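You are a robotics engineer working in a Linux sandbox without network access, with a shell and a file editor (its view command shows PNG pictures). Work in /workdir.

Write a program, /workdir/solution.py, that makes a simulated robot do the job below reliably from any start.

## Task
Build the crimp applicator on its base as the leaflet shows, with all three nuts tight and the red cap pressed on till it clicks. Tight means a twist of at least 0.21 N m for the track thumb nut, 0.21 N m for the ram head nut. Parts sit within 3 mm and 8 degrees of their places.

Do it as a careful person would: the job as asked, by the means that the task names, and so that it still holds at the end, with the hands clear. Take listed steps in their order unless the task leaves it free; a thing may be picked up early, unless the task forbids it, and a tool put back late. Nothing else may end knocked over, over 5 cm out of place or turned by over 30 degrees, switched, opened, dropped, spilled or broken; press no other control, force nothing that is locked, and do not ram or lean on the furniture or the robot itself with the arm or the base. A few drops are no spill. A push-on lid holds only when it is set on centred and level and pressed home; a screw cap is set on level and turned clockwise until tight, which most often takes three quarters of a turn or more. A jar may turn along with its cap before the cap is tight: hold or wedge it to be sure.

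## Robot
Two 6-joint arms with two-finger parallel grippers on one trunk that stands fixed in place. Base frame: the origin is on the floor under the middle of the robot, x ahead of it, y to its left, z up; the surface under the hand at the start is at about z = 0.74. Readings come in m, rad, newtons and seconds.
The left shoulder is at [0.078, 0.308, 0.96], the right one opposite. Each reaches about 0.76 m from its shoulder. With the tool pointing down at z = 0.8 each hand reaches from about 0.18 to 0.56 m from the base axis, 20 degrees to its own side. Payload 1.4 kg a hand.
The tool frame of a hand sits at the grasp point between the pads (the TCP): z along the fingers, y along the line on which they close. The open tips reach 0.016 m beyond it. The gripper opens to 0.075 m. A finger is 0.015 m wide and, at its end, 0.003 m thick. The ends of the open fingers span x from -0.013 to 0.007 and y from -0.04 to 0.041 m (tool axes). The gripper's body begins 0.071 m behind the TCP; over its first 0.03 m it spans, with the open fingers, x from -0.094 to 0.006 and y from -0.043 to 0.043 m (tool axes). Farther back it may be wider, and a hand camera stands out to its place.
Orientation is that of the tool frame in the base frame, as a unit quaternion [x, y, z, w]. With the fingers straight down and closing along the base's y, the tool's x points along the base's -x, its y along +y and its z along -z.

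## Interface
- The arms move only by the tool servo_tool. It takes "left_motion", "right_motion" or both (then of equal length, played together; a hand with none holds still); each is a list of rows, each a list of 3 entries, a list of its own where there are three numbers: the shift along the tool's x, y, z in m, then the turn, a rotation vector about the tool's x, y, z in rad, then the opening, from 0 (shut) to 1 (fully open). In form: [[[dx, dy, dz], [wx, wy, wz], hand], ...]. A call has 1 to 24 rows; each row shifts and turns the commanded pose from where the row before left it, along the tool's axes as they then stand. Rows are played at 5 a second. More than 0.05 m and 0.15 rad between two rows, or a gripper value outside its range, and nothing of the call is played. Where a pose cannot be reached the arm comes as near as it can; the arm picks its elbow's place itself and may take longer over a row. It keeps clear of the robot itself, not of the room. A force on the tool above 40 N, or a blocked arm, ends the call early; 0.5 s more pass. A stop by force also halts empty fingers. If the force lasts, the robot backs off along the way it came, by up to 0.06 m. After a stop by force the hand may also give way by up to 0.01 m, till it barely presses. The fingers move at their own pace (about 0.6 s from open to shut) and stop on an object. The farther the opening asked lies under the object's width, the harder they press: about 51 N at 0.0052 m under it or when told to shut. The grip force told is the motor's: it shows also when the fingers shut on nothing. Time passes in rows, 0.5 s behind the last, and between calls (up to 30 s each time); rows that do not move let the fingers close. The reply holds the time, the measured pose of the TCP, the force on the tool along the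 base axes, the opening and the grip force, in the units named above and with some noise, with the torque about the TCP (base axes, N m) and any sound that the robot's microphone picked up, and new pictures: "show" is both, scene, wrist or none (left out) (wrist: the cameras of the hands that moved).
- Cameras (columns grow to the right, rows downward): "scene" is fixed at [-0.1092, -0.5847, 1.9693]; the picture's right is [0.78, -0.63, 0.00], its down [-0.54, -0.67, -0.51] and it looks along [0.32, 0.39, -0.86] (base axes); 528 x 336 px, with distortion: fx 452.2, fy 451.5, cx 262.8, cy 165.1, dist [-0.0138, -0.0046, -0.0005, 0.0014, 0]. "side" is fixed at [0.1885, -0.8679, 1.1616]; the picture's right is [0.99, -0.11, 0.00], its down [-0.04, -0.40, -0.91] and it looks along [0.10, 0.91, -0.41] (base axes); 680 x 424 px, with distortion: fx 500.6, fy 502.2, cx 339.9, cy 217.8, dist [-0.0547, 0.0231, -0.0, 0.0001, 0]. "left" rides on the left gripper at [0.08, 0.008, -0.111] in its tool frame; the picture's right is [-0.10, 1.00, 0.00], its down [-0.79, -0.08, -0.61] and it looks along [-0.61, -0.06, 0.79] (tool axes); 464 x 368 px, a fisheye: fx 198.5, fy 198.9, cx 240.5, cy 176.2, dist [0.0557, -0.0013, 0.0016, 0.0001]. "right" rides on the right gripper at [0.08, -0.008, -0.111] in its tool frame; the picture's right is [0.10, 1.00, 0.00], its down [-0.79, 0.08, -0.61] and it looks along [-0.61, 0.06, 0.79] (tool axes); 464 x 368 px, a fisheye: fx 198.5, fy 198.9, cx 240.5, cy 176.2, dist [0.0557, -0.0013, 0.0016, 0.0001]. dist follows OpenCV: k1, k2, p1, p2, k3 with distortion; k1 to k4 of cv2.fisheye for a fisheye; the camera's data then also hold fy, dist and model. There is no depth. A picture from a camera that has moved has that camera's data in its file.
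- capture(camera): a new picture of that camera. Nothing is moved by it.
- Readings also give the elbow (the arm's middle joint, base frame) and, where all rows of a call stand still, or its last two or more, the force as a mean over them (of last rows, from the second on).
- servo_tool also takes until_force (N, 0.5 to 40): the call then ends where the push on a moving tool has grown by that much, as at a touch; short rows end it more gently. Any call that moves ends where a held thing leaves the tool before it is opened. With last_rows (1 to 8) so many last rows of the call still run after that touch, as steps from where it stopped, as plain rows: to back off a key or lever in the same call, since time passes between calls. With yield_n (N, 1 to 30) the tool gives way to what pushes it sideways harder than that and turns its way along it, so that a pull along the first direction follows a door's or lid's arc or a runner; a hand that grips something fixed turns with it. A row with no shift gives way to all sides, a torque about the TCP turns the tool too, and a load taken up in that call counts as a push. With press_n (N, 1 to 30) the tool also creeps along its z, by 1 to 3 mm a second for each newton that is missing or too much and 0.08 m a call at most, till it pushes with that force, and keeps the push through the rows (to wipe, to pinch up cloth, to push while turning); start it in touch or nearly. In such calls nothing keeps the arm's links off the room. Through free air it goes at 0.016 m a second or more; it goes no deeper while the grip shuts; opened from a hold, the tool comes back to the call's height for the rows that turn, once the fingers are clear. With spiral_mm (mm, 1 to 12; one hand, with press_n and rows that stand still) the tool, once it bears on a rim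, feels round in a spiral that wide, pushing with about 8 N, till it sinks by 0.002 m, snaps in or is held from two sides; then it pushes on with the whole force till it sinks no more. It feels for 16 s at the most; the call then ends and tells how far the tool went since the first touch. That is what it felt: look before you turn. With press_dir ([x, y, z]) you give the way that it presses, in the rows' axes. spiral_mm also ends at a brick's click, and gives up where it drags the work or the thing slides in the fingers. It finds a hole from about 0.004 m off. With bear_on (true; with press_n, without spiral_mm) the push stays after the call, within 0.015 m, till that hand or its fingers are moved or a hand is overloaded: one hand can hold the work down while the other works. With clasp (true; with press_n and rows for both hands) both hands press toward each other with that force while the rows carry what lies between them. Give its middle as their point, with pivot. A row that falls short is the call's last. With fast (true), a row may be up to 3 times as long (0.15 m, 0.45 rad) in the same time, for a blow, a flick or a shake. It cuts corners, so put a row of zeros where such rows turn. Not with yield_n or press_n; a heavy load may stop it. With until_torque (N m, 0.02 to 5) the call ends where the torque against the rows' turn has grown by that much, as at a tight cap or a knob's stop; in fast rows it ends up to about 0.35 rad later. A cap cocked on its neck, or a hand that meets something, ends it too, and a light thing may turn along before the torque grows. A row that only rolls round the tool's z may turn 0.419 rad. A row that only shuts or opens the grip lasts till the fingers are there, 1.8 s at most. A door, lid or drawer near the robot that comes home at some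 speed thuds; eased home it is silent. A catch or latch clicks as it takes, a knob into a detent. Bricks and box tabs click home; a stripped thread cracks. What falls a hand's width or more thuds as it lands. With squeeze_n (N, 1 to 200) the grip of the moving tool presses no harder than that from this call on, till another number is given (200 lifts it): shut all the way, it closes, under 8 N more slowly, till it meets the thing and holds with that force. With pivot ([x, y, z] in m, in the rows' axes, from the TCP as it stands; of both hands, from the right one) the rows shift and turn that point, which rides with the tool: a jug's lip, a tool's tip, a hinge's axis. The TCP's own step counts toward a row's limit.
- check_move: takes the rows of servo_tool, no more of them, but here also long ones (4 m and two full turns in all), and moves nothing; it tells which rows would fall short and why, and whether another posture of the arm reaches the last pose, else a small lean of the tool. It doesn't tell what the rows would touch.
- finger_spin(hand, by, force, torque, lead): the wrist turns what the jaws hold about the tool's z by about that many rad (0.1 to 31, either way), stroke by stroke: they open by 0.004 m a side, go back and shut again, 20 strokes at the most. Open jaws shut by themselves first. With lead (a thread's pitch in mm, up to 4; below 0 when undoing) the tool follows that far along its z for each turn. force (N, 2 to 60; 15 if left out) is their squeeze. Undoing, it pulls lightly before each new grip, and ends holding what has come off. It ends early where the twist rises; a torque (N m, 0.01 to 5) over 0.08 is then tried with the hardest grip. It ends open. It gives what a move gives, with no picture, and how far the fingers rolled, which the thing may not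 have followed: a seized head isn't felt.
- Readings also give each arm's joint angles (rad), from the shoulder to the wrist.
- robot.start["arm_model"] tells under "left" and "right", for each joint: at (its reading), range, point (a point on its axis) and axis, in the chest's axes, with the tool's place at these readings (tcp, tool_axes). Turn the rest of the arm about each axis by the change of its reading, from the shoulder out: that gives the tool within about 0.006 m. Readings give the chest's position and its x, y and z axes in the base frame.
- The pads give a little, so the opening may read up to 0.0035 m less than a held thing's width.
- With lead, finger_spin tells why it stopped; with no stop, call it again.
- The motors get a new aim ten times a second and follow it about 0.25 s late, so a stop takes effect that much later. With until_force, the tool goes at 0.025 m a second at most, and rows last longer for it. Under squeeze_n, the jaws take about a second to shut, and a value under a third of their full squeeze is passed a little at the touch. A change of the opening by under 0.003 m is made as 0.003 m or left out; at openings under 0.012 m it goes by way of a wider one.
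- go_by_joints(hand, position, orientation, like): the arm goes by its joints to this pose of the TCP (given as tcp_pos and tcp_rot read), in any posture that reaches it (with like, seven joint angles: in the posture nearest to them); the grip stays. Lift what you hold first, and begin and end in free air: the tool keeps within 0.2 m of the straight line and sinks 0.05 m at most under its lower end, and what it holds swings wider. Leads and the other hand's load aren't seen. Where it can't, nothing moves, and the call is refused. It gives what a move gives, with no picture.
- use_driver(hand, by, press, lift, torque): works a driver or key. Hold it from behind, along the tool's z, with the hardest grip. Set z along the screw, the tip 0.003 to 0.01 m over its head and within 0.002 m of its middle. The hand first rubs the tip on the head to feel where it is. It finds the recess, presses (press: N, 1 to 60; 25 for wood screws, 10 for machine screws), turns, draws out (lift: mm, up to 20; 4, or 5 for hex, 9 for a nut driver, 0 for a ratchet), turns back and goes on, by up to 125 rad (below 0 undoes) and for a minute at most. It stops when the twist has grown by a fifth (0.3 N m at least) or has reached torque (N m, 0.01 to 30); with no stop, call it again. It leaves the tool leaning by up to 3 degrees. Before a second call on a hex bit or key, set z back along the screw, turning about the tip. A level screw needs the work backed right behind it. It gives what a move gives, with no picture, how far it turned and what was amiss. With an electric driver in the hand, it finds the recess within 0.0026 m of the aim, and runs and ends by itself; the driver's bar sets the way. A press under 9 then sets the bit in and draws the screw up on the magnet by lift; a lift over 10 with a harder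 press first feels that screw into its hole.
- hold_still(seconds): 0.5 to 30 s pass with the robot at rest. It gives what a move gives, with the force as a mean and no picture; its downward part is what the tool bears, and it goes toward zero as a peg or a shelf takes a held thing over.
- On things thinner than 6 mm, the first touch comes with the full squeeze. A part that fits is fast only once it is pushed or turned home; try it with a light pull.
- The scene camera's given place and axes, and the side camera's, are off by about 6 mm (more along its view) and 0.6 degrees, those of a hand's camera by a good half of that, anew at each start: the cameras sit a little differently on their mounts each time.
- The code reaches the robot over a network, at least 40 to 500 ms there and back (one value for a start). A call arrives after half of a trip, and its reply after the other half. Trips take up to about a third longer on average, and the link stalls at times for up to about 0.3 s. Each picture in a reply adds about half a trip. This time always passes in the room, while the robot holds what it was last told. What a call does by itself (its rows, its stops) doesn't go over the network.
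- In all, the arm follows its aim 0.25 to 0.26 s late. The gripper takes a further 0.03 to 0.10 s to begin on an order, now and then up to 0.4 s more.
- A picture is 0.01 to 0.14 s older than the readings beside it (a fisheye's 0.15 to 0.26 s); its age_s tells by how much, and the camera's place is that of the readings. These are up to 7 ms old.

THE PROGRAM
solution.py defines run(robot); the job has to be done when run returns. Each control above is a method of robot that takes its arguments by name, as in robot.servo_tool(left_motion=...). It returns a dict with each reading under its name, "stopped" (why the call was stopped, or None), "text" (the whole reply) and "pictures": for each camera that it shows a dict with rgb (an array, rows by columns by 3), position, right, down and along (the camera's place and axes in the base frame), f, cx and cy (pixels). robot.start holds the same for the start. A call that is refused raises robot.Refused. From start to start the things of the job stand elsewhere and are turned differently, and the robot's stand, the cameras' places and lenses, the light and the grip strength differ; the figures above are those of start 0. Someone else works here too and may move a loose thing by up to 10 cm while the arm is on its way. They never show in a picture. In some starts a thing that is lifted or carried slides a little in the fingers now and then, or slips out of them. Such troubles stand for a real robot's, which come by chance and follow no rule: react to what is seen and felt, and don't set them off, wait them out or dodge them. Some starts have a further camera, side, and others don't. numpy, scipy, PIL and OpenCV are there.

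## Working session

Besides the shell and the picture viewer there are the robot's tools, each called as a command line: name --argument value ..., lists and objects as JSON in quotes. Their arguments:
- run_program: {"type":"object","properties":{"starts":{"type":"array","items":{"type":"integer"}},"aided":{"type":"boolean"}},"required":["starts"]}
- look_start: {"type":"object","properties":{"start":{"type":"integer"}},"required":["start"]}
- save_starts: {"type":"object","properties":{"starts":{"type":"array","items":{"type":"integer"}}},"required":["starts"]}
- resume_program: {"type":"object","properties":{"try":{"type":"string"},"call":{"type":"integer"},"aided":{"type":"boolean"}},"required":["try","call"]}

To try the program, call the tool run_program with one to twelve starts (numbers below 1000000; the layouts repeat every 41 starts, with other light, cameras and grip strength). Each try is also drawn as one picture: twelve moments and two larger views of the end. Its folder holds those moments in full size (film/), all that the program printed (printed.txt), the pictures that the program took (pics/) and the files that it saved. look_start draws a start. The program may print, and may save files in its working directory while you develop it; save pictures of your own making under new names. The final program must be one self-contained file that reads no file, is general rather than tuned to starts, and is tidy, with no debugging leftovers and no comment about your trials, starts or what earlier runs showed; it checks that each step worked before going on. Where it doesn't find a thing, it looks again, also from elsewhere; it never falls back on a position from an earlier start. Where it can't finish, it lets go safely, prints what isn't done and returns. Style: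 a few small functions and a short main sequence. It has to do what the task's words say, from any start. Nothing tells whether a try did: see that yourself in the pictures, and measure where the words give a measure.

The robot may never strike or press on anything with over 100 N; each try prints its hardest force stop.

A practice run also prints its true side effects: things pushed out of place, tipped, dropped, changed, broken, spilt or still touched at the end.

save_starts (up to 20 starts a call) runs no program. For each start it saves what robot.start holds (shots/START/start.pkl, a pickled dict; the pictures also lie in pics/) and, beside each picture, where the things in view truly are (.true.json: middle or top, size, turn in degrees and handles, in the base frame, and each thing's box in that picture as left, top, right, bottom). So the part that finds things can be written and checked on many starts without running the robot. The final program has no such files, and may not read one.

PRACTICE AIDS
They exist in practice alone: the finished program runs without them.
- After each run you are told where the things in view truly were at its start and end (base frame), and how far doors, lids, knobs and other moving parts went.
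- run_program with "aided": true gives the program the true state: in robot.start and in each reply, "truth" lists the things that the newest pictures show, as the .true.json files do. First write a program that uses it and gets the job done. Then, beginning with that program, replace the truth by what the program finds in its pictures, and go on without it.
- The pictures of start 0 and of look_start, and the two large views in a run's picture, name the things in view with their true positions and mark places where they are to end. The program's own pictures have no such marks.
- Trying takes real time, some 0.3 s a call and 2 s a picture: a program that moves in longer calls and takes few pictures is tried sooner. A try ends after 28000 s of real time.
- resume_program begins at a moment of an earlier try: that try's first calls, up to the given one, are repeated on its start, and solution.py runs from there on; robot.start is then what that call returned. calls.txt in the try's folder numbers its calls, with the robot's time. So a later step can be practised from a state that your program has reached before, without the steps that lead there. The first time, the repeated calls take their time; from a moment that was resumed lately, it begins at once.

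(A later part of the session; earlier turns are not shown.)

View /workdir/v/ends_070_0.png

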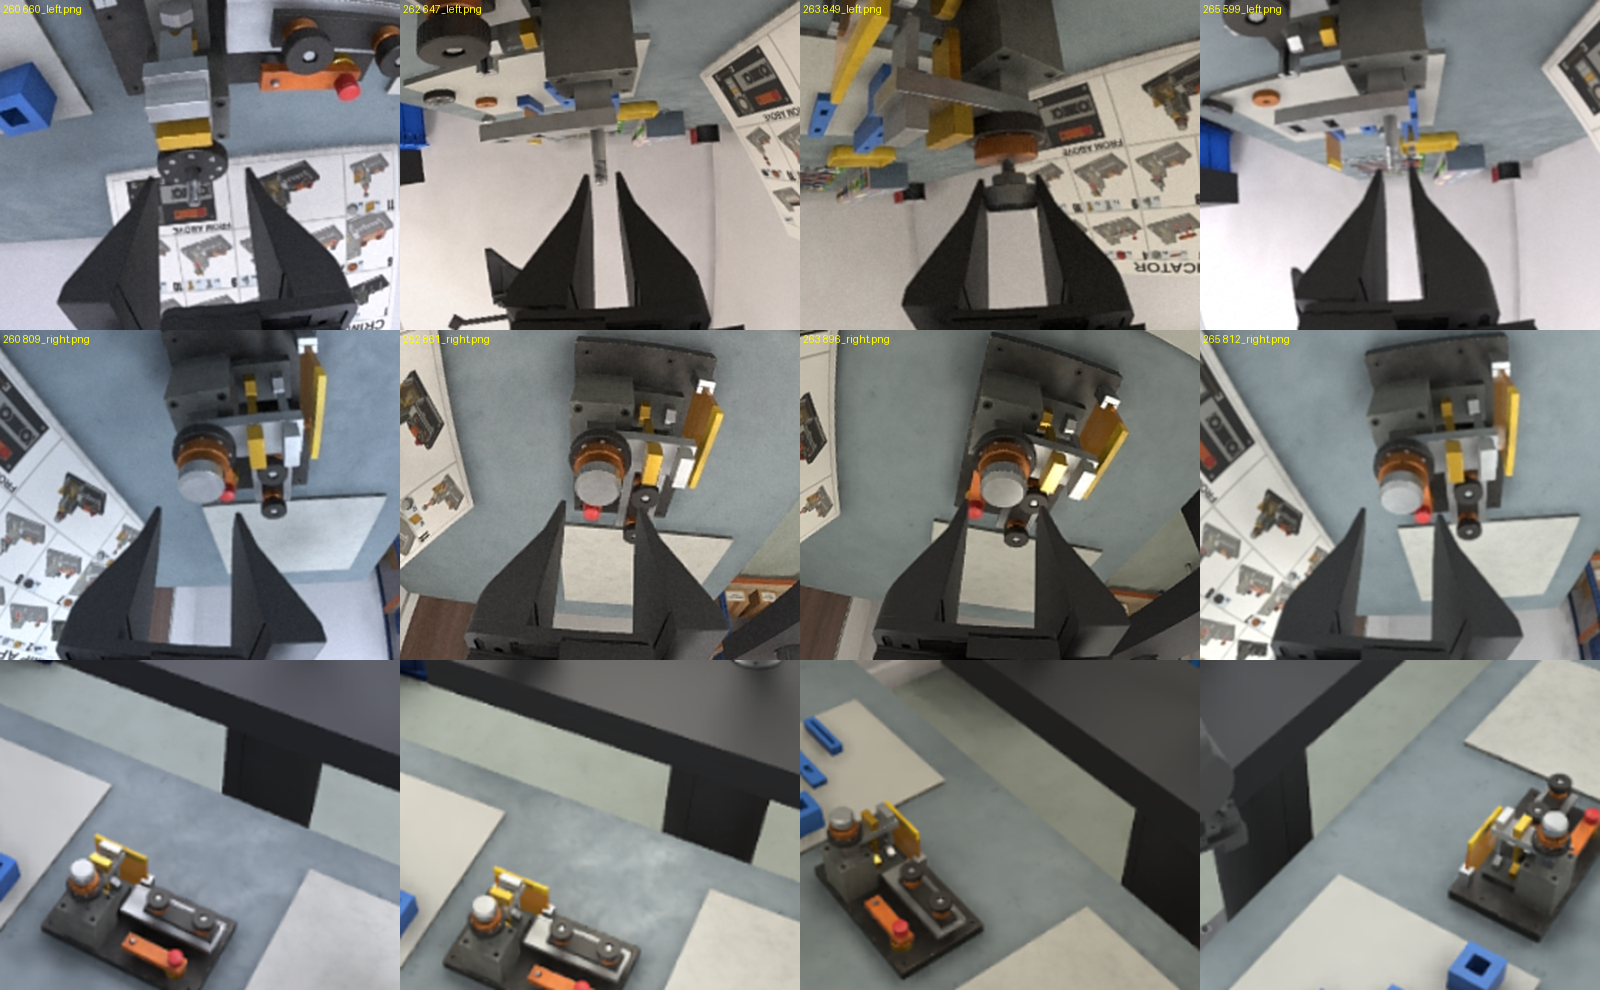

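run_program --starts '[272,273,274,275,276,277,278,279,280,281,282,283]'

```text
start 272: the program ran to its end; ended at 1967 s after 907 calls; force stops 0; side effects: none; picture: runs/071_start272/film.png
truly, at the start (base frame, m): applicator base middle [0.485, -0.03, 0.778], turned -90.0 degrees; track spacer middle [0.335, 0.21, 0.756], turned -90.0 degrees; drag washer middle [0.393, 0.199, 0.752], turned -104.0 degrees; track spacer middle [0.355, 0.154, 0.756], turned -177.0 degrees; drag washer middle [0.304, 0.15, 0.752], turned 162.0 degrees; feed track middle [0.34, 0.305, 0.753], turned -90.0 degrees; strip guide middle [0.41, 0.305, 0.752], turned -90.0 degrees; pivot bush middle [0.527, 0.21, 0.754], turned -90.0 degrees; feed lever middle [0.475, 0.332, 0.753], turned 134.0 degrees; applicator ram middle [0.406, -0.183, 0.761], turned -14.0 degrees; wire anvil middle [0.336, -0.2, 0.761], turned -127.0 degrees; wire crimper middle [0.527, -0.315, 0.779], turned -90.0 degrees; insulation anvil middle [0.354, -0.434, 0.761], turned 40.0 degrees; insulation crimper middle [0.527, -0.385, 0.779], turned -90.0 degrees; wire dial middle [0.295, -0.284, 0.752], turned -155.0 degrees; insulation dial middle [0.376, -0.283, 0.753], turned -96.0 degrees
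truly, at the end (base frame, m): applicator base middle [0.485, -0.03, 0.778], turned -90.0 degrees; track spacer middle [0.469, -0.01, 0.766], turned 153.0 degrees; drag washer middle [0.469, -0.01, 0.794], turned -99.0 degrees; track spacer middle [0.469, 0.05, 0.766], turned -156.0 degrees; drag washer middle [0.469, 0.05, 0.794], turned -103.0 degrees; feed track middle [0.469, 0.01, 0.779], turned -90.0 degrees; strip guide middle [0.47, 0.02, 0.786], turned 90.0 degrees; pivot bush middle [0.521, 0.041, 0.764], turned -135.0 degrees; feed lever middle [0.521, 0.013, 0.775], turned -90.0 degrees; applicator ram middle [0.49, -0.079, 0.824], turned -91.0 degrees; wire anvil middle [0.482, -0.08, 0.773], turned 90.0 degrees; wire crimper middle [0.482, -0.08, 0.827], turned -91.0 degrees; insulation anvil middle [0.46, -0.08, 0.773], turned 90.0 degrees; insulation crimper middle [0.46, -0.079, 0.827], turned -91.0 degrees; wire dial middle [0.517, -0.079, 0.847], turned 102.0 degrees; insulation dial middle [0.516, -0.08, 0.857], turned -31.0 degrees
pivot bush: stopped in row 6 (left hand): the held thing left the tool; the commanded pose is now the measured one
feed lever: stopped in row 6 (left hand): the held thing left the tool; the commanded pose is now the measured one
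The applicator is built: the cap has clicked and the three nuts are tight.

start 273: the program ran to its end; ended at 1890 s after 804 calls; force stops 0; side effects: none; picture: runs/071_start273/film.png
truly, at the start (base frame, m): applicator base middle [0.429, -0.018, 0.778], turned -90.0 degrees; track spacer middle [0.241, 0.305, 0.752], turned -172.0 degrees; drag washer middle [0.372, 0.203, 0.752], turned 101.0 degrees; track spacer middle [0.277, 0.111, 0.752], turned 0.0 degrees; drag washer middle [0.378, 0.128, 0.752], turned -85.0 degrees; feed track middle [0.29, 0.305, 0.753], turned -90.0 degrees; strip guide middle [0.36, 0.305, 0.752], turned -90.0 degrees; pivot bush middle [0.477, 0.21, 0.754], turned -90.0 degrees; feed lever middle [0.447, 0.346, 0.753], turned -154.0 degrees; applicator ram middle [0.364, -0.257, 0.77], turned -93.0 degrees; wire anvil middle [0.223, -0.248, 0.744], turned 78.0 degrees; wire crimper middle [0.477, -0.315, 0.779], turned -90.0 degrees; insulation anvil middle [0.437, -0.405, 0.761], turned -119.0 degrees; insulation crimper middle [0.477, -0.385, 0.779], turned -90.0 degrees; wire dial middle [0.261, -0.216, 0.753], turned 113.0 degrees; insulation dial middle [0.397, -0.199, 0.753], turned 33.0 degrees
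truly, at the end (base frame, m): applicator base middle [0.429, -0.018, 0.778], turned -90.0 degrees; track spacer middle [0.414, 0.002, 0.766], turned -139.0 degrees; drag washer middle [0.414, 0.002, 0.794], turned -36.0 degrees; track spacer middle [0.413, 0.061, 0.766], turned 60.0 degrees; drag washer middle [0.413, 0.062, 0.794], turned 116.0 degrees; feed track middle [0.413, 0.021, 0.779], turned -90.0 degrees; strip guide middle [0.414, 0.032, 0.786], turned 90.0 degrees; pivot bush middle [0.464, 0.052, 0.764], turned -87.0 degrees; feed lever middle [0.464, 0.026, 0.775], turned -89.0 degrees; applicator ram middle [0.434, -0.068, 0.824], turned -90.0 degrees; wire anvil middle [0.427, -0.068, 0.773], turned -90.0 degrees; wire crimper middle [0.426, -0.068, 0.826], turned 90.0 degrees; insulation anvil middle [0.404, -0.069, 0.773], turned 90.0 degrees; insulation crimper middle [0.404, -0.068, 0.826], turned -90.0 degrees; wire dial middle [0.46, -0.068, 0.847], turned -177.0 degrees; insulation dial middle [0.46, -0.068, 0.857], turned 85.0 degrees
The applicator is built: the cap has clicked and the three nuts are tight.

start 274: the program ran to its end; ended at 1885 s after 850 calls; force stops 0; side effects: none; picture: runs/071_start274/film.png
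truly, at the start (base frame, m): applicator base middle [0.485, -0.08, 0.778], turned -90.0 degrees; track spacer middle [0.289, 0.146, 0.748], turned 139.0 degrees; drag washer middle [0.396, 0.162, 0.752], turned -87.0 degrees; track spacer middle [0.331, 0.052, 0.75], turned -175.0 degrees; drag washer middle [0.365, 0.107, 0.752], turned 110.0 degrees; feed track middle [0.336, 0.254, 0.753], turned -87.0 degrees; strip guide middle [0.406, 0.258, 0.752], turned -87.0 degrees; pivot bush middle [0.584, 0.016, 0.746], turned 85.0 degrees; feed lever middle [0.502, 0.336, 0.753], turned -66.0 degrees; applicator ram middle [0.394, -0.333, 0.761], turned 164.0 degrees; wire anvil middle [0.312, -0.294, 0.761], turned 121.0 degrees; wire crimper middle [0.527, -0.365, 0.779], turned -90.0 degrees; insulation anvil middle [0.369, -0.466, 0.761], turned 8.0 degrees; insulation crimper middle [0.527, -0.435, 0.779], turned -90.0 degrees; wire dial middle [0.316, -0.234, 0.753], turned 120.0 degrees; insulation dial middle [0.303, -0.371, 0.753], turned 42.0 degrees
truly, at the end (base frame, m): applicator base middle [0.485, -0.08, 0.778], turned -90.0 degrees; track spacer middle [0.47, 0.0, 0.766], turned 14.0 degrees; drag washer middle [0.469, -0.06, 0.794], turned 67.0 degrees; track spacer middle [0.47, -0.059, 0.766], turned -93.0 degrees; drag washer middle [0.47, 0.001, 0.794], turned -65.0 degrees; feed track middle [0.469, -0.04, 0.779], turned -90.0 degrees; strip guide middle [0.47, -0.029, 0.786], turned -90.0 degrees; feed lever middle [0.521, -0.036, 0.775], turned -90.0 degrees; applicator ram middle [0.49, -0.13, 0.824], turned -90.0 degrees; wire anvil middle [0.482, -0.13, 0.773], turned 90.0 degrees; wire crimper middle [0.481, -0.13, 0.827], turned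 90.0 degrees; insulation anvil middle [0.46, -0.13, 0.773], turned 90.0 degrees; insulation crimper middle [0.459, -0.13, 0.826], turned -90.0 degrees; wire dial middle [0.516, -0.13, 0.847], turned 178.0 degrees; insulation dial middle [0.515, -0.129, 0.857], turned -88.0 degrees; finger guard middle [0.437, -0.13, 0.793], turned 90.0 degrees
pivot bush: stopped in row 5 (left hand): the held thing left the tool; the commanded pose is now the measured one
thumb nut: the thumb nut is not where it was
The applicator is built: the cap has clicked and the three nuts are tight.

start 275: the program ran to its end; ended at 2112 s after 873 calls; force stops 0; side effects: none; picture: runs/071_start275/film.png
truly, at the start (base frame, m): applicator base middle [0.424, -0.056, 0.778], turned -87.0 degrees; track spacer middle [0.285, 0.16, 0.756], turned -90.0 degrees; drag washer middle [0.345, 0.16, 0.752], turned -90.0 degrees; track spacer middle [0.366, 0.087, 0.756], turned -14.0 degrees; drag washer middle [0.242, 0.332, 0.748], turned 177.0 degrees; feed track middle [0.29, 0.255, 0.753], turned -90.0 degrees; strip guide middle [0.36, 0.255, 0.752], turned -90.0 degrees; pivot bush middle [0.477, 0.16, 0.754], turned -90.0 degrees; feed lever middle [0.42, 0.256, 0.753], turned -90.0 degrees; applicator ram middle [0.396, -0.286, 0.761], turned -77.0 degrees; wire anvil middle [0.431, -0.345, 0.761], turned 72.0 degrees; wire crimper middle [0.477, -0.365, 0.779], turned -90.0 degrees; insulation anvil middle [0.232, -0.443, 0.753], turned 51.0 degrees; insulation crimper middle [0.477, -0.435, 0.779], turned -90.0 degrees; wire dial middle [0.319, -0.255, 0.753], turned -53.0 degrees; insulation dial middle [0.313, -0.327, 0.753], turned -31.0 degrees
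truly, at the end (base frame, m): applicator base middle [0.424, -0.056, 0.778], turned -87.0 degrees; track spacer middle [0.405, 0.024, 0.766], turned 163.0 degrees; drag washer middle [0.405, 0.024, 0.794], turned 113.0 degrees; track spacer middle [0.408, -0.036, 0.766], turned 137.0 degrees; drag washer middle [0.409, -0.037, 0.794], turned 34.0 degrees; feed track middle [0.407, -0.017, 0.779], turned -88.0 degrees; strip guide middle [0.407, -0.006, 0.786], turned -88.0 degrees; pivot bush middle [0.457, 0.016, 0.764], turned -126.0 degrees; feed lever middle [0.458, -0.01, 0.775], turned -87.0 degrees; applicator ram middle [0.431, -0.105, 0.824], turned -88.0 degrees; wire anvil middle [0.423, -0.106, 0.773], turned 93.0 degrees; wire crimper middle [0.423, -0.106, 0.827], turned -88.0 degrees; insulation anvil middle [0.401, -0.107, 0.773], turned 92.0 degrees; insulation crimper middle [0.401, -0.106, 0.826], turned -88.0 degrees; wire dial middle [0.457, -0.104, 0.847], turned -66.0 degrees; insulation dial middle [0.457, -0.104, 0.857], turned -102.0 degrees
strip guide: the strip guide is not where it was
wire crimper: stopped in row 14 (right hand): the held thing left the tool; the commanded pose is now the measured one
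The applicator is built: the cap has clicked and the three nuts are tight.

start 276: the program ran to its end; ended at 2458 s after 1158 calls; force stops 0; side effects: none; picture: runs/071_start276/film.png
truly, at the start (base frame, m): applicator base middle [0.585, -0.03, 0.778], turned -90.0 degrees; track spacer middle [0.391, 0.21, 0.752], turned 65.0 degrees; drag washer middle [0.495, 0.21, 0.752], turned -90.0 degrees; track spacer middle [0.447, 0.098, 0.75], turned 4.0 degrees; drag washer middle [0.568, 0.344, 0.752], turned 107.0 degrees; feed track middle [0.44, 0.305, 0.753], turned -90.0 degrees; strip guide middle [0.51, 0.305, 0.752], turned -90.0 degrees; pivot bush middle [0.63, 0.174, 0.754], turned -171.0 degrees; feed lever middle [0.531, 0.388, 0.75], turned 179.0 degrees; applicator ram middle [0.586, -0.225, 0.8], turned -90.0 degrees; wire anvil middle [0.412, -0.191, 0.761], turned 33.0 degrees; wire crimper middle [0.627, -0.315, 0.779], turned -90.0 degrees; insulation anvil middle [0.378, -0.432, 0.753], turned -110.0 degrees; insulation crimper middle [0.627, -0.385, 0.779], turned -90.0 degrees; wire dial middle [0.497, -0.181, 0.753], turned -32.0 degrees; insulation dial middle [0.482, -0.299, 0.753], turned 116.0 degrees
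truly, at the end (base frame, m): applicator base middle [0.585, -0.03, 0.778], turned -90.0 degrees; track spacer middle [0.57, 0.05, 0.766], turned -42.0 degrees; drag washer middle [0.569, 0.05, 0.794], turned -167.0 degrees; track spacer middle [0.57, -0.01, 0.766], turned 47.0 degrees; drag washer middle [0.571, -0.01, 0.794], turned 44.0 degrees; feed track middle [0.569, 0.009, 0.779], turned -90.0 degrees; strip guide middle [0.569, 0.021, 0.786], turned -90.0 degrees; pivot bush middle [0.621, 0.04, 0.764], turned 168.0 degrees; feed lever middle [0.621, 0.013, 0.775], turned -90.0 degrees; applicator ram middle [0.59, -0.079, 0.824], turned -92.0 degrees; wire anvil middle [0.582, -0.08, 0.773], turned 90.0 degrees; wire crimper middle [0.582, -0.078, 0.827], turned -92.0 degrees; insulation anvil middle [0.56, -0.08, 0.773], turned 90.0 degrees; insulation crimper middle [0.56, -0.078, 0.827], turned -92.0 degrees; wire dial middle [0.617, -0.079, 0.847], turned -91.0 degrees; insulation dial middle [0.617, -0.079, 0.857], turned -167.0 degrees
red cap: the red cap is not where it was
feed track: the feed track is not over its place
feed track: the feed track is not over its place
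feed track: the feed track is not over its place
The applicator is built: the cap has clicked and the three nuts are tight.

start 277: the program ran to its end; ended at 2010 s after 811 calls; force stops 0; side effects: none; picture: runs/071_start277/film.png
truly, at the start (base frame, m): applicator base middle [0.485, 0.02, 0.778], turned -90.0 degrees; track spacer middle [0.335, 0.26, 0.756], turned -90.0 degrees; drag washer middle [0.409, 0.262, 0.752], turned -141.0 degrees; track spacer middle [0.342, 0.213, 0.756], turned -103.0 degrees; drag washer middle [0.476, 0.421, 0.752], turned 89.0 degrees; feed track middle [0.287, 0.353, 0.75], turned 84.0 degrees; strip guide middle [0.41, 0.355, 0.752], turned -90.0 degrees; pivot bush middle [0.527, 0.26, 0.754], turned -90.0 degrees; feed lever middle [0.505, 0.354, 0.753], turned 66.0 degrees; applicator ram middle [0.486, -0.175, 0.8], turned -90.0 degrees; wire anvil middle [0.345, -0.212, 0.761], turned -54.0 degrees; wire crimper middle [0.527, -0.265, 0.779], turned -90.0 degrees; insulation anvil middle [0.499, -0.309, 0.761], turned 116.0 degrees; insulation crimper middle [0.527, -0.335, 0.779], turned -90.0 degrees; wire dial middle [0.406, -0.14, 0.753], turned 146.0 degrees; insulation dial middle [0.393, -0.213, 0.753], turned -92.0 degrees
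truly, at the end (base frame, m): applicator base middle [0.485, 0.02, 0.778], turned -90.0 degrees; track spacer middle [0.469, 0.1, 0.766], turned -5.0 degrees; drag washer middle [0.47, 0.041, 0.794], turned 156.0 degrees; track spacer middle [0.469, 0.04, 0.766], turned 100.0 degrees; drag washer middle [0.469, 0.1, 0.794], turned -134.0 degrees; feed track middle [0.469, 0.06, 0.779], turned -90.0 degrees; strip guide middle [0.47, 0.07, 0.786], turned 90.0 degrees; pivot bush middle [0.52, 0.09, 0.764], turned -94.0 degrees; feed lever middle [0.521, 0.063, 0.775], turned -90.0 degrees; applicator ram middle [0.489, -0.03, 0.824], turned -90.0 degrees; wire anvil middle [0.482, -0.03, 0.773], turned -90.0 degrees; wire crimper middle [0.481, -0.029, 0.826], turned -90.0 degrees; insulation anvil middle [0.46, -0.03, 0.773], turned -90.0 degrees; insulation crimper middle [0.459, -0.029, 0.826], turned -90.0 degrees; wire dial middle [0.515, -0.029, 0.847], turned 65.0 degrees; insulation dial middle [0.516, -0.029, 0.857], turned -54.0 degrees
feed lever: the feed lever is not where it was
The applicator is built: the cap has clicked and the three nuts are tight.

start 278: the program ran to its end; ended at 1628 s after 764 calls; force stops 0; side effects: none; picture: runs/071_start278/film.png
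truly, at the start (base frame, m): applicator base middle [0.535, 0.02, 0.778], turned -90.0 degrees; track spacer middle [0.352, 0.248, 0.756], turned -98.0 degrees; drag washer middle [0.445, 0.26, 0.752], turned -90.0 degrees; track spacer middle [0.398, 0.214, 0.756], turned -157.0 degrees; drag washer middle [0.578, 0.301, 0.752], turned 6.0 degrees; feed track middle [0.36, 0.36, 0.753], turned -83.0 degrees; strip guide middle [0.46, 0.355, 0.752], turned -90.0 degrees; pivot bush middle [0.577, 0.26, 0.754], turned -90.0 degrees; feed lever middle [0.545, 0.398, 0.753], turned -14.0 degrees; applicator ram middle [0.536, -0.175, 0.8], turned -90.0 degrees; wire anvil middle [0.453, -0.264, 0.761], turned -175.0 degrees; wire crimper middle [0.577, -0.265, 0.779], turned -90.0 degrees; insulation anvil middle [0.528, -0.327, 0.761], turned 120.0 degrees; insulation crimper middle [0.577, -0.335, 0.779], turned -90.0 degrees; wire dial middle [0.37, -0.145, 0.753], turned -102.0 degrees; insulation dial middle [0.48, -0.121, 0.75], turned -132.0 degrees
truly, at the end (base frame, m): applicator base middle [0.535, 0.02, 0.778], turned -90.0 degrees; track spacer middle [0.519, 0.1, 0.766], turned -34.0 degrees; drag washer middle [0.52, 0.1, 0.794], turned -85.0 degrees; track spacer middle [0.52, 0.04, 0.766], turned 169.0 degrees; drag washer middle [0.519, 0.04, 0.794], turned -178.0 degrees; feed track middle [0.519, 0.06, 0.779], turned -90.0 degrees; strip guide middle [0.52, 0.071, 0.786], turned -90.0 degrees; pivot bush middle [0.571, 0.09, 0.764], turned 105.0 degrees; feed lever middle [0.571, 0.064, 0.775], turned -90.0 degrees; applicator ram middle [0.54, -0.029, 0.824], turned -90.0 degrees; wire anvil middle [0.532, -0.03, 0.773], turned -90.0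 degrees; wire crimper middle [0.531, -0.029, 0.827], turned -90.0 degrees; insulation anvil middle [0.51, -0.03, 0.773], turned -90.0 degrees; insulation crimper middle [0.509, -0.029, 0.826], turned -90.0 degrees; wire dial middle [0.566, -0.029, 0.847], turned -56.0 degrees; insulation dial middle [0.565, -0.03, 0.857], turned 171.0 degrees
The applicator is built: the cap has clicked and the three nuts are tight.

start 279: the program ran to its end; ended at 2533 s after 1134 calls; force stops 0; side effects: none; picture: runs/071_start279/film.png
truly, at the start (base frame, m): applicator base middle [0.535, 0.02, 0.778], turned -90.0 degrees; track spacer middle [0.341, 0.25, 0.752], turned -158.0 degrees; drag washer middle [0.445, 0.26, 0.752], turned -90.0 degrees; track spacer middle [0.553, 0.15, 0.75], turned 6.0 degrees; drag washer middle [0.547, 0.438, 0.749], turned -33.0 degrees; feed track middle [0.342, 0.343, 0.752], turned 124.0 degrees; strip guide middle [0.46, 0.355, 0.752], turned -90.0 degrees; pivot bush middle [0.664, 0.095, 0.746], turned 163.0 degrees; feed lever middle [0.597, 0.322, 0.753], turned -119.0 degrees; applicator ram middle [0.469, -0.189, 0.761], turned -166.0 degrees; wire anvil middle [0.455, -0.249, 0.761], turned -136.0 degrees; wire crimper middle [0.577, -0.265, 0.779], turned -90.0 degrees; insulation anvil middle [0.471, -0.332, 0.761], turned 102.0 degrees; insulation crimper middle [0.577, -0.335, 0.779], turned -90.0 degrees; wire dial middle [0.346, -0.173, 0.752], turned -139.0 degrees; insulation dial middle [0.366, -0.26, 0.753], turned 133.0 degrees
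truly, at the end (base frame, m): applicator base middle [0.535, 0.02, 0.778], turned -90.0 degrees; track spacer middle [0.52, 0.041, 0.766], turned 64.0 degrees; drag washer middle [0.52, 0.1, 0.794], turned 75.0 degrees; track spacer middle [0.519, 0.1, 0.766], turned 163.0 degrees; drag washer middle [0.52, 0.041, 0.794], turned -85.0 degrees; feed track middle [0.52, 0.059, 0.779], turned -89.0 degrees; strip guide middle [0.52, 0.07, 0.786], turned -89.0 degrees; pivot bush middle [0.572, 0.09, 0.764], turned 154.0 degrees; feed lever middle [0.571, 0.063, 0.775], turned -89.0 degrees; applicator ram middle [0.54, -0.029, 0.824], turned -90.0 degrees; wire anvil middle [0.532, -0.03, 0.773], turned 90.0 degrees; wire crimper middle [0.532, -0.03, 0.827], turned -90.0 degrees; insulation anvil middle [0.51, -0.03, 0.773], turned -90.0 degrees; insulation crimper middle [0.51, -0.029, 0.826], turned -90.0 degrees; wire dial middle [0.566, -0.03, 0.847], turned -7.0 degrees; insulation dial middle [0.565, -0.03, 0.857], turned -62.0 degrees
feed track: the feed track is not over its place
thumb nut: the thumb nut is not where it was
thumb nut: the thumb nut is not where it was
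thumb nut: the thumb nut is not where it was
thumb nut: the thumb nut is not where it was
The applicator is built: the cap has clicked and the three nuts are tight.

start 280: the program ran to its end; ended at 2626 s after 1128 calls; force stops 0; side effects: none; picture: runs/071_start280/film.png
truly, at the start (base frame, m): applicator base middle [0.585, 0.07, 0.778], turned -90.0 degrees; track spacer middle [0.435, 0.31, 0.756], turned -90.0 degrees; drag washer middle [0.495, 0.31, 0.752], turned -90.0 degrees; track spacer middle [0.404, 0.267, 0.756], turned -179.0 degrees; drag washer middle [0.495, 0.25, 0.752], turned -90.0 degrees; feed track middle [0.44, 0.405, 0.753], turned -90.0 degrees; strip guide middle [0.51, 0.405, 0.752], turned -90.0 degrees; pivot bush middle [0.627, 0.31, 0.754], turned -90.0 degrees; feed lever middle [0.602, 0.44, 0.753], turned 64.0 degrees; applicator ram middle [0.586, -0.125, 0.8], turned -90.0 degrees; wire anvil middle [0.54, -0.167, 0.761], turned 15.0 degrees; wire crimper middle [0.627, -0.215, 0.779], turned -90.0 degrees; insulation anvil middle [0.391, -0.289, 0.753], turned -71.0 degrees; insulation crimper middle [0.627, -0.285, 0.779], turned -90.0 degrees; wire dial middle [0.496, -0.159, 0.753], turned -93.0 degrees; insulation dial middle [0.425, -0.149, 0.753], turned -141.0 degrees
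truly, at the end (base frame, m): applicator base middle [0.585, 0.07, 0.778], turned -90.0 degrees; track spacer middle [0.57, 0.09, 0.766], turned 74.0 degrees; drag washer middle [0.569, 0.15, 0.794], turned 81.0 degrees; track spacer middle [0.571, 0.15, 0.766], turned -18.0 degrees; drag washer middle [0.57, 0.091, 0.794], turned 56.0 degrees; feed track middle [0.569, 0.11, 0.779], turned -90.0 degrees; strip guide middle [0.57, 0.121, 0.786], turned -89.0 degrees; pivot bush middle [0.621, 0.14, 0.764], turned -126.0 degrees; feed lever middle [0.62, 0.113, 0.775], turned -90.0 degrees; applicator ram middle [0.59, 0.021, 0.824], turned -91.0 degrees; wire anvil middle [0.582, 0.02, 0.773], turned -90.0 degrees; wire crimper middle [0.581, 0.021, 0.827], turned -91.0 degrees; insulation anvil middle [0.56, 0.02, 0.773], turned -90.0 degrees; insulation crimper middle [0.559, 0.021, 0.826], turned -91.0 degrees; wire dial middle [0.616, 0.02, 0.847], turned -46.0 degrees; insulation dial middle [0.617, 0.021, 0.857], turned -96.0 degrees
red cap: the red cap does not go in
red cap: stopped in row 3 (left hand): the arm was blocked (hand on something outside); the commanded pose is now the measured one
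red cap: stopped in row 3 (left hand): the arm was blocked (hand on something outside); the commanded pose is now the measured one
red cap: the red cap does not go in
red cap: the red cap does not go in
The applicator is built: the cap has clicked and the three nuts are tight.

start 281: the program ran to its end; ended at 2080 s after 857 calls; force stops 0; side effects: none; picture: runs/071_start281/film.png
truly, at the start (base frame, m): applicator base middle [0.435, 0.02, 0.778], turned -90.0 degrees; track spacer middle [0.285, 0.26, 0.756], turned -90.0 degrees; drag washer middle [0.345, 0.26, 0.752], turned -90.0 degrees; track spacer middle [0.238, 0.156, 0.75], turned 143.0 degrees; drag washer middle [0.468, 0.314, 0.752], turned 109.0 degrees; feed track middle [0.255, 0.318, 0.753], turned 172.0 degrees; strip guide middle [0.381, 0.347, 0.752], turned -73.0 degrees; pivot bush middle [0.477, 0.26, 0.754], turned -90.0 degrees; feed lever middle [0.4, 0.194, 0.753], turned 37.0 degrees; applicator ram middle [0.254, -0.14, 0.757], turned -88.0 degrees; wire anvil middle [0.301, -0.231, 0.761], turned 46.0 degrees; wire crimper middle [0.477, -0.265, 0.779], turned -90.0 degrees; insulation anvil middle [0.277, -0.358, 0.761], turned 44.0 degrees; insulation crimper middle [0.477, -0.335, 0.779], turned -90.0 degrees; wire dial middle [0.329, -0.161, 0.753], turned -62.0 degrees; insulation dial middle [0.247, -0.207, 0.752], turned 180.0 degrees
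truly, at the end (base frame, m): applicator base middle [0.435, 0.02, 0.778], turned -90.0 degrees; track spacer middle [0.42, 0.1, 0.766], turned -26.0 degrees; drag washer middle [0.42, 0.101, 0.794], turned 3.0 degrees; track spacer middle [0.419, 0.04, 0.766], turned 111.0 degrees; drag washer middle [0.419, 0.04, 0.794], turned 87.0 degrees; feed track middle [0.419, 0.059, 0.779], turned -90.0 degrees; strip guide middle [0.42, 0.07, 0.786], turned -90.0 degrees; pivot bush middle [0.47, 0.09, 0.764], turned 66.0 degrees; feed lever middle [0.47, 0.064, 0.775], turned -90.0 degrees; applicator ram middle [0.44, -0.03, 0.824], turned -90.0 degrees; wire anvil middle [0.432, -0.03, 0.773], turned -91.0 degrees; wire crimper middle [0.432, -0.03, 0.827], turned -90.0 degrees; insulation anvil middle [0.41, -0.03, 0.773], turned 90.0 degrees; insulation crimper middle [0.41, -0.03, 0.827], turned -90.0 degrees; wire dial middle [0.466, -0.03, 0.847], turned -164.0 degrees; insulation dial middle [0.467, -0.03, 0.857], turned 2.0 degrees
thumb nut: the thumb nut is not under the hand
thumb nut: the thumb nut is not where it was
The applicator is built: the cap has clicked and the three nuts are tight.

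start 282: the program ran to its end; ended at 1830 s after 861 calls; force stops 0; side effects: none; picture: runs/071_start282/film.png
truly, at the start (base frame, m): applicator base middle [0.475, -0.015, 0.778], turned -92.0 degrees; track spacer middle [0.306, 0.22, 0.756], turned -7.0 degrees; drag washer middle [0.395, 0.21, 0.752], turned -90.0 degrees; track spacer middle [0.301, 0.16, 0.756], turned -92.0 degrees; drag washer middle [0.331, 0.12, 0.752], turned -19.0 degrees; feed track middle [0.34, 0.305, 0.753], turned -90.0 degrees; strip guide middle [0.443, 0.288, 0.752], turned -56.0 degrees; pivot bush middle [0.527, 0.21, 0.754], turned -90.0 degrees; feed lever middle [0.488, 0.387, 0.752], turned -68.0 degrees; applicator ram middle [0.486, -0.225, 0.8], turned -90.0 degrees; wire anvil middle [0.264, -0.299, 0.749], turned -178.0 degrees; wire crimper middle [0.527, -0.315, 0.779], turned -90.0 degrees; insulation anvil middle [0.506, -0.438, 0.761], turned 140.0 degrees; insulation crimper middle [0.527, -0.385, 0.779], turned -90.0 degrees; wire dial middle [0.399, -0.264, 0.753], turned -2.0 degrees; insulation dial middle [0.309, -0.234, 0.753], turned -143.0 degrees
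truly, at the end (base frame, m): applicator base middle [0.475, -0.015, 0.778], turned -92.0 degrees; track spacer middle [0.462, 0.066, 0.766], turned 79.0 degrees; drag washer middle [0.463, 0.065, 0.794], turned -122.0 degrees; track spacer middle [0.46, 0.006, 0.766], turned 155.0 degrees; drag washer middle [0.46, 0.006, 0.794], turned 178.0 degrees; feed track middle [0.46, 0.025, 0.779], turned -92.0 degrees; strip guide middle [0.462, 0.036, 0.786], turned -92.0 degrees; pivot bush middle [0.512, 0.054, 0.764], turned 39.0 degrees; feed lever middle [0.512, 0.028, 0.775], turned -93.0 degrees; applicator ram middle [0.478, -0.065, 0.824], turned -92.0 degrees; wire anvil middle [0.47, -0.064, 0.773], turned -92.0 degrees; wire crimper middle [0.47, -0.065, 0.827], turned -92.0 degrees; insulation anvil middle [0.448, -0.064, 0.773], turned 88.0 degrees; insulation crimper middle [0.448, -0.064, 0.827], turned -92.0 degrees; wire dial middle [0.505, -0.065, 0.847], turned -79.0 degrees; insulation dial middle [0.505, -0.065, 0.857], turned 107.0 degrees
pivot bush: the pivot bush is not under the hand
pivot bush: the pivot bush is not where it was
red cap: stopped in row 3 (left hand): the held thing left the tool; the commanded pose is now the measured one
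The applicator is built: the cap has clicked and the three nuts are tight.

start 283: the program ran to its end; ended at 1769 s after 759 calls; force stops 0; side effects: none; picture: runs/071_start283/film.png
truly, at the start (base frame, m): applicator base middle [0.485, 0.02, 0.778], turned -90.0 degrees; track spacer middle [0.335, 0.26, 0.756], turned -90.0 degrees; drag washer middle [0.397, 0.243, 0.752], turned 79.0 degrees; track spacer middle [0.291, 0.175, 0.752], turned -166.0 degrees; drag washer middle [0.359, 0.185, 0.752], turned -70.0 degrees; feed track middle [0.292, 0.355, 0.751], turned 90.0 degrees; strip guide middle [0.41, 0.355, 0.752], turned -90.0 degrees; pivot bush middle [0.532, 0.205, 0.754], turned 174.0 degrees; feed lever middle [0.504, 0.34, 0.753], turned 4.0 degrees; applicator ram middle [0.486, -0.175, 0.8], turned -90.0 degrees; wire anvil middle [0.321, -0.177, 0.761], turned -50.0 degrees; wire crimper middle [0.527, -0.265, 0.779], turned -90.0 degrees; insulation anvil middle [0.282, -0.282, 0.753], turned 137.0 degrees; insulation crimper middle [0.527, -0.335, 0.779], turned -90.0 degrees; wire dial middle [0.384, -0.122, 0.751], turned -105.0 degrees; insulation dial middle [0.408, -0.19, 0.753], turned 18.0 degrees
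truly, at the end (base frame, m): applicator base middle [0.485, 0.02, 0.778], turned -90.0 degrees; track spacer middle [0.469, 0.1, 0.766], turned -14.0 degrees; drag washer middle [0.47, 0.1, 0.794], turned 39.0 degrees; track spacer middle [0.47, 0.04, 0.766], turned 147.0 degrees; drag washer middle [0.47, 0.04, 0.794], turned -113.0 degrees; feed track middle [0.469, 0.06, 0.779], turned -90.0 degrees; strip guide middle [0.47, 0.07, 0.786], turned 90.0 degrees; pivot bush middle [0.521, 0.09, 0.764], turned 142.0 degrees; feed lever middle [0.52, 0.063, 0.775], turned -90.0 degrees; applicator ram middle [0.49, -0.03, 0.824], turned -90.0 degrees; wire anvil middle [0.482, -0.03, 0.773], turned 90.0 degrees; wire crimper middle [0.481, -0.03, 0.827], turned -90.0 degrees; insulation anvil middle [0.46, -0.03, 0.773], turned -90.0 degrees; insulation crimper middle [0.459, -0.029, 0.826], turned -90.0 degrees; wire dial middle [0.516, -0.029, 0.847], turned 166.0 degrees; insulation dial middle [0.516, -0.029, 0.857], turned -19.0 degrees
The applicator is built: the cap has clicked and the three nuts are tight.
```

```bash
cd /workdir && cat dev/ends.py && python dev/ends.py 071 && ls v/ends_071* && ls runs/071_start274 && cat runs/071_start280/printed.txt
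```

```text
"""Montage of the last views of each try of a batch: the last left-hand picture, the last right-hand one, the last film frame."""
import sys, glob, json, re, numpy as np, cv2
from PIL import Image, ImageDraw
batch = sys.argv[1]
dirs = sorted(glob.glob(f"/workdir/runs/{batch}_start*"))
def red_centre(im):
    a = np.asarray(im).astype(float)
    return a
num = lambda p: int(re.findall(r"(\d+)_(?:right|left)", p)[0])
for half in range(0, len(dirs), 4):
    sheet = Image.new("RGB", (4 * 400, 3 * 330))
    for i, d in enumerate(dirs[half:half + 4]):
        last = Image.open(sorted(glob.glob(d + "/film/11_*.png"))[0]).convert("RGB")
        right = max(glob.glob(d + "/pics/*_right.png"), key=num)
        left = max(glob.glob(d + "/pics/*_left.png"), key=num)
        for j, (p, box) in enumerate(((left, (100, 30, 380, 261)), (right, (100, 30, 380, 261)))):
            im = Image.open(p).convert("RGB").crop(box).resize((400, 330), Image.LANCZOS)
            ImageDraw.Draw(im).text((3, 3), d[-3:] + " " + p.split("/")[-1], fill="yellow")
            sheet.paste(im, (400 * i, 330 * j))
        sheet.paste(last.crop((220, 100, 440, 282)).resize((400, 330), Image.LANCZOS), (400 * i, 660))
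    sheet.save(f"/workdir/v/ends_{batch}_{half // 4}.png")
v/ends_071_0.png
v/ends_071_1.png
v/ends_071_2.png
calls.txt
film
film.png
pics
printed.txt
solution.py
red cap: the red cap does not go in
red cap: stopped in row 3 (left hand): the arm was blocked (hand on something outside); the commanded pose is now the measured one
red cap: stopped in row 3 (left hand): the arm was blocked (hand on something outside); the commanded pose is now the measured one
red cap: the red cap does not go in
red cap: the red cap does not go in
The applicator is built: the cap has clicked and the three nuts are tight.
```

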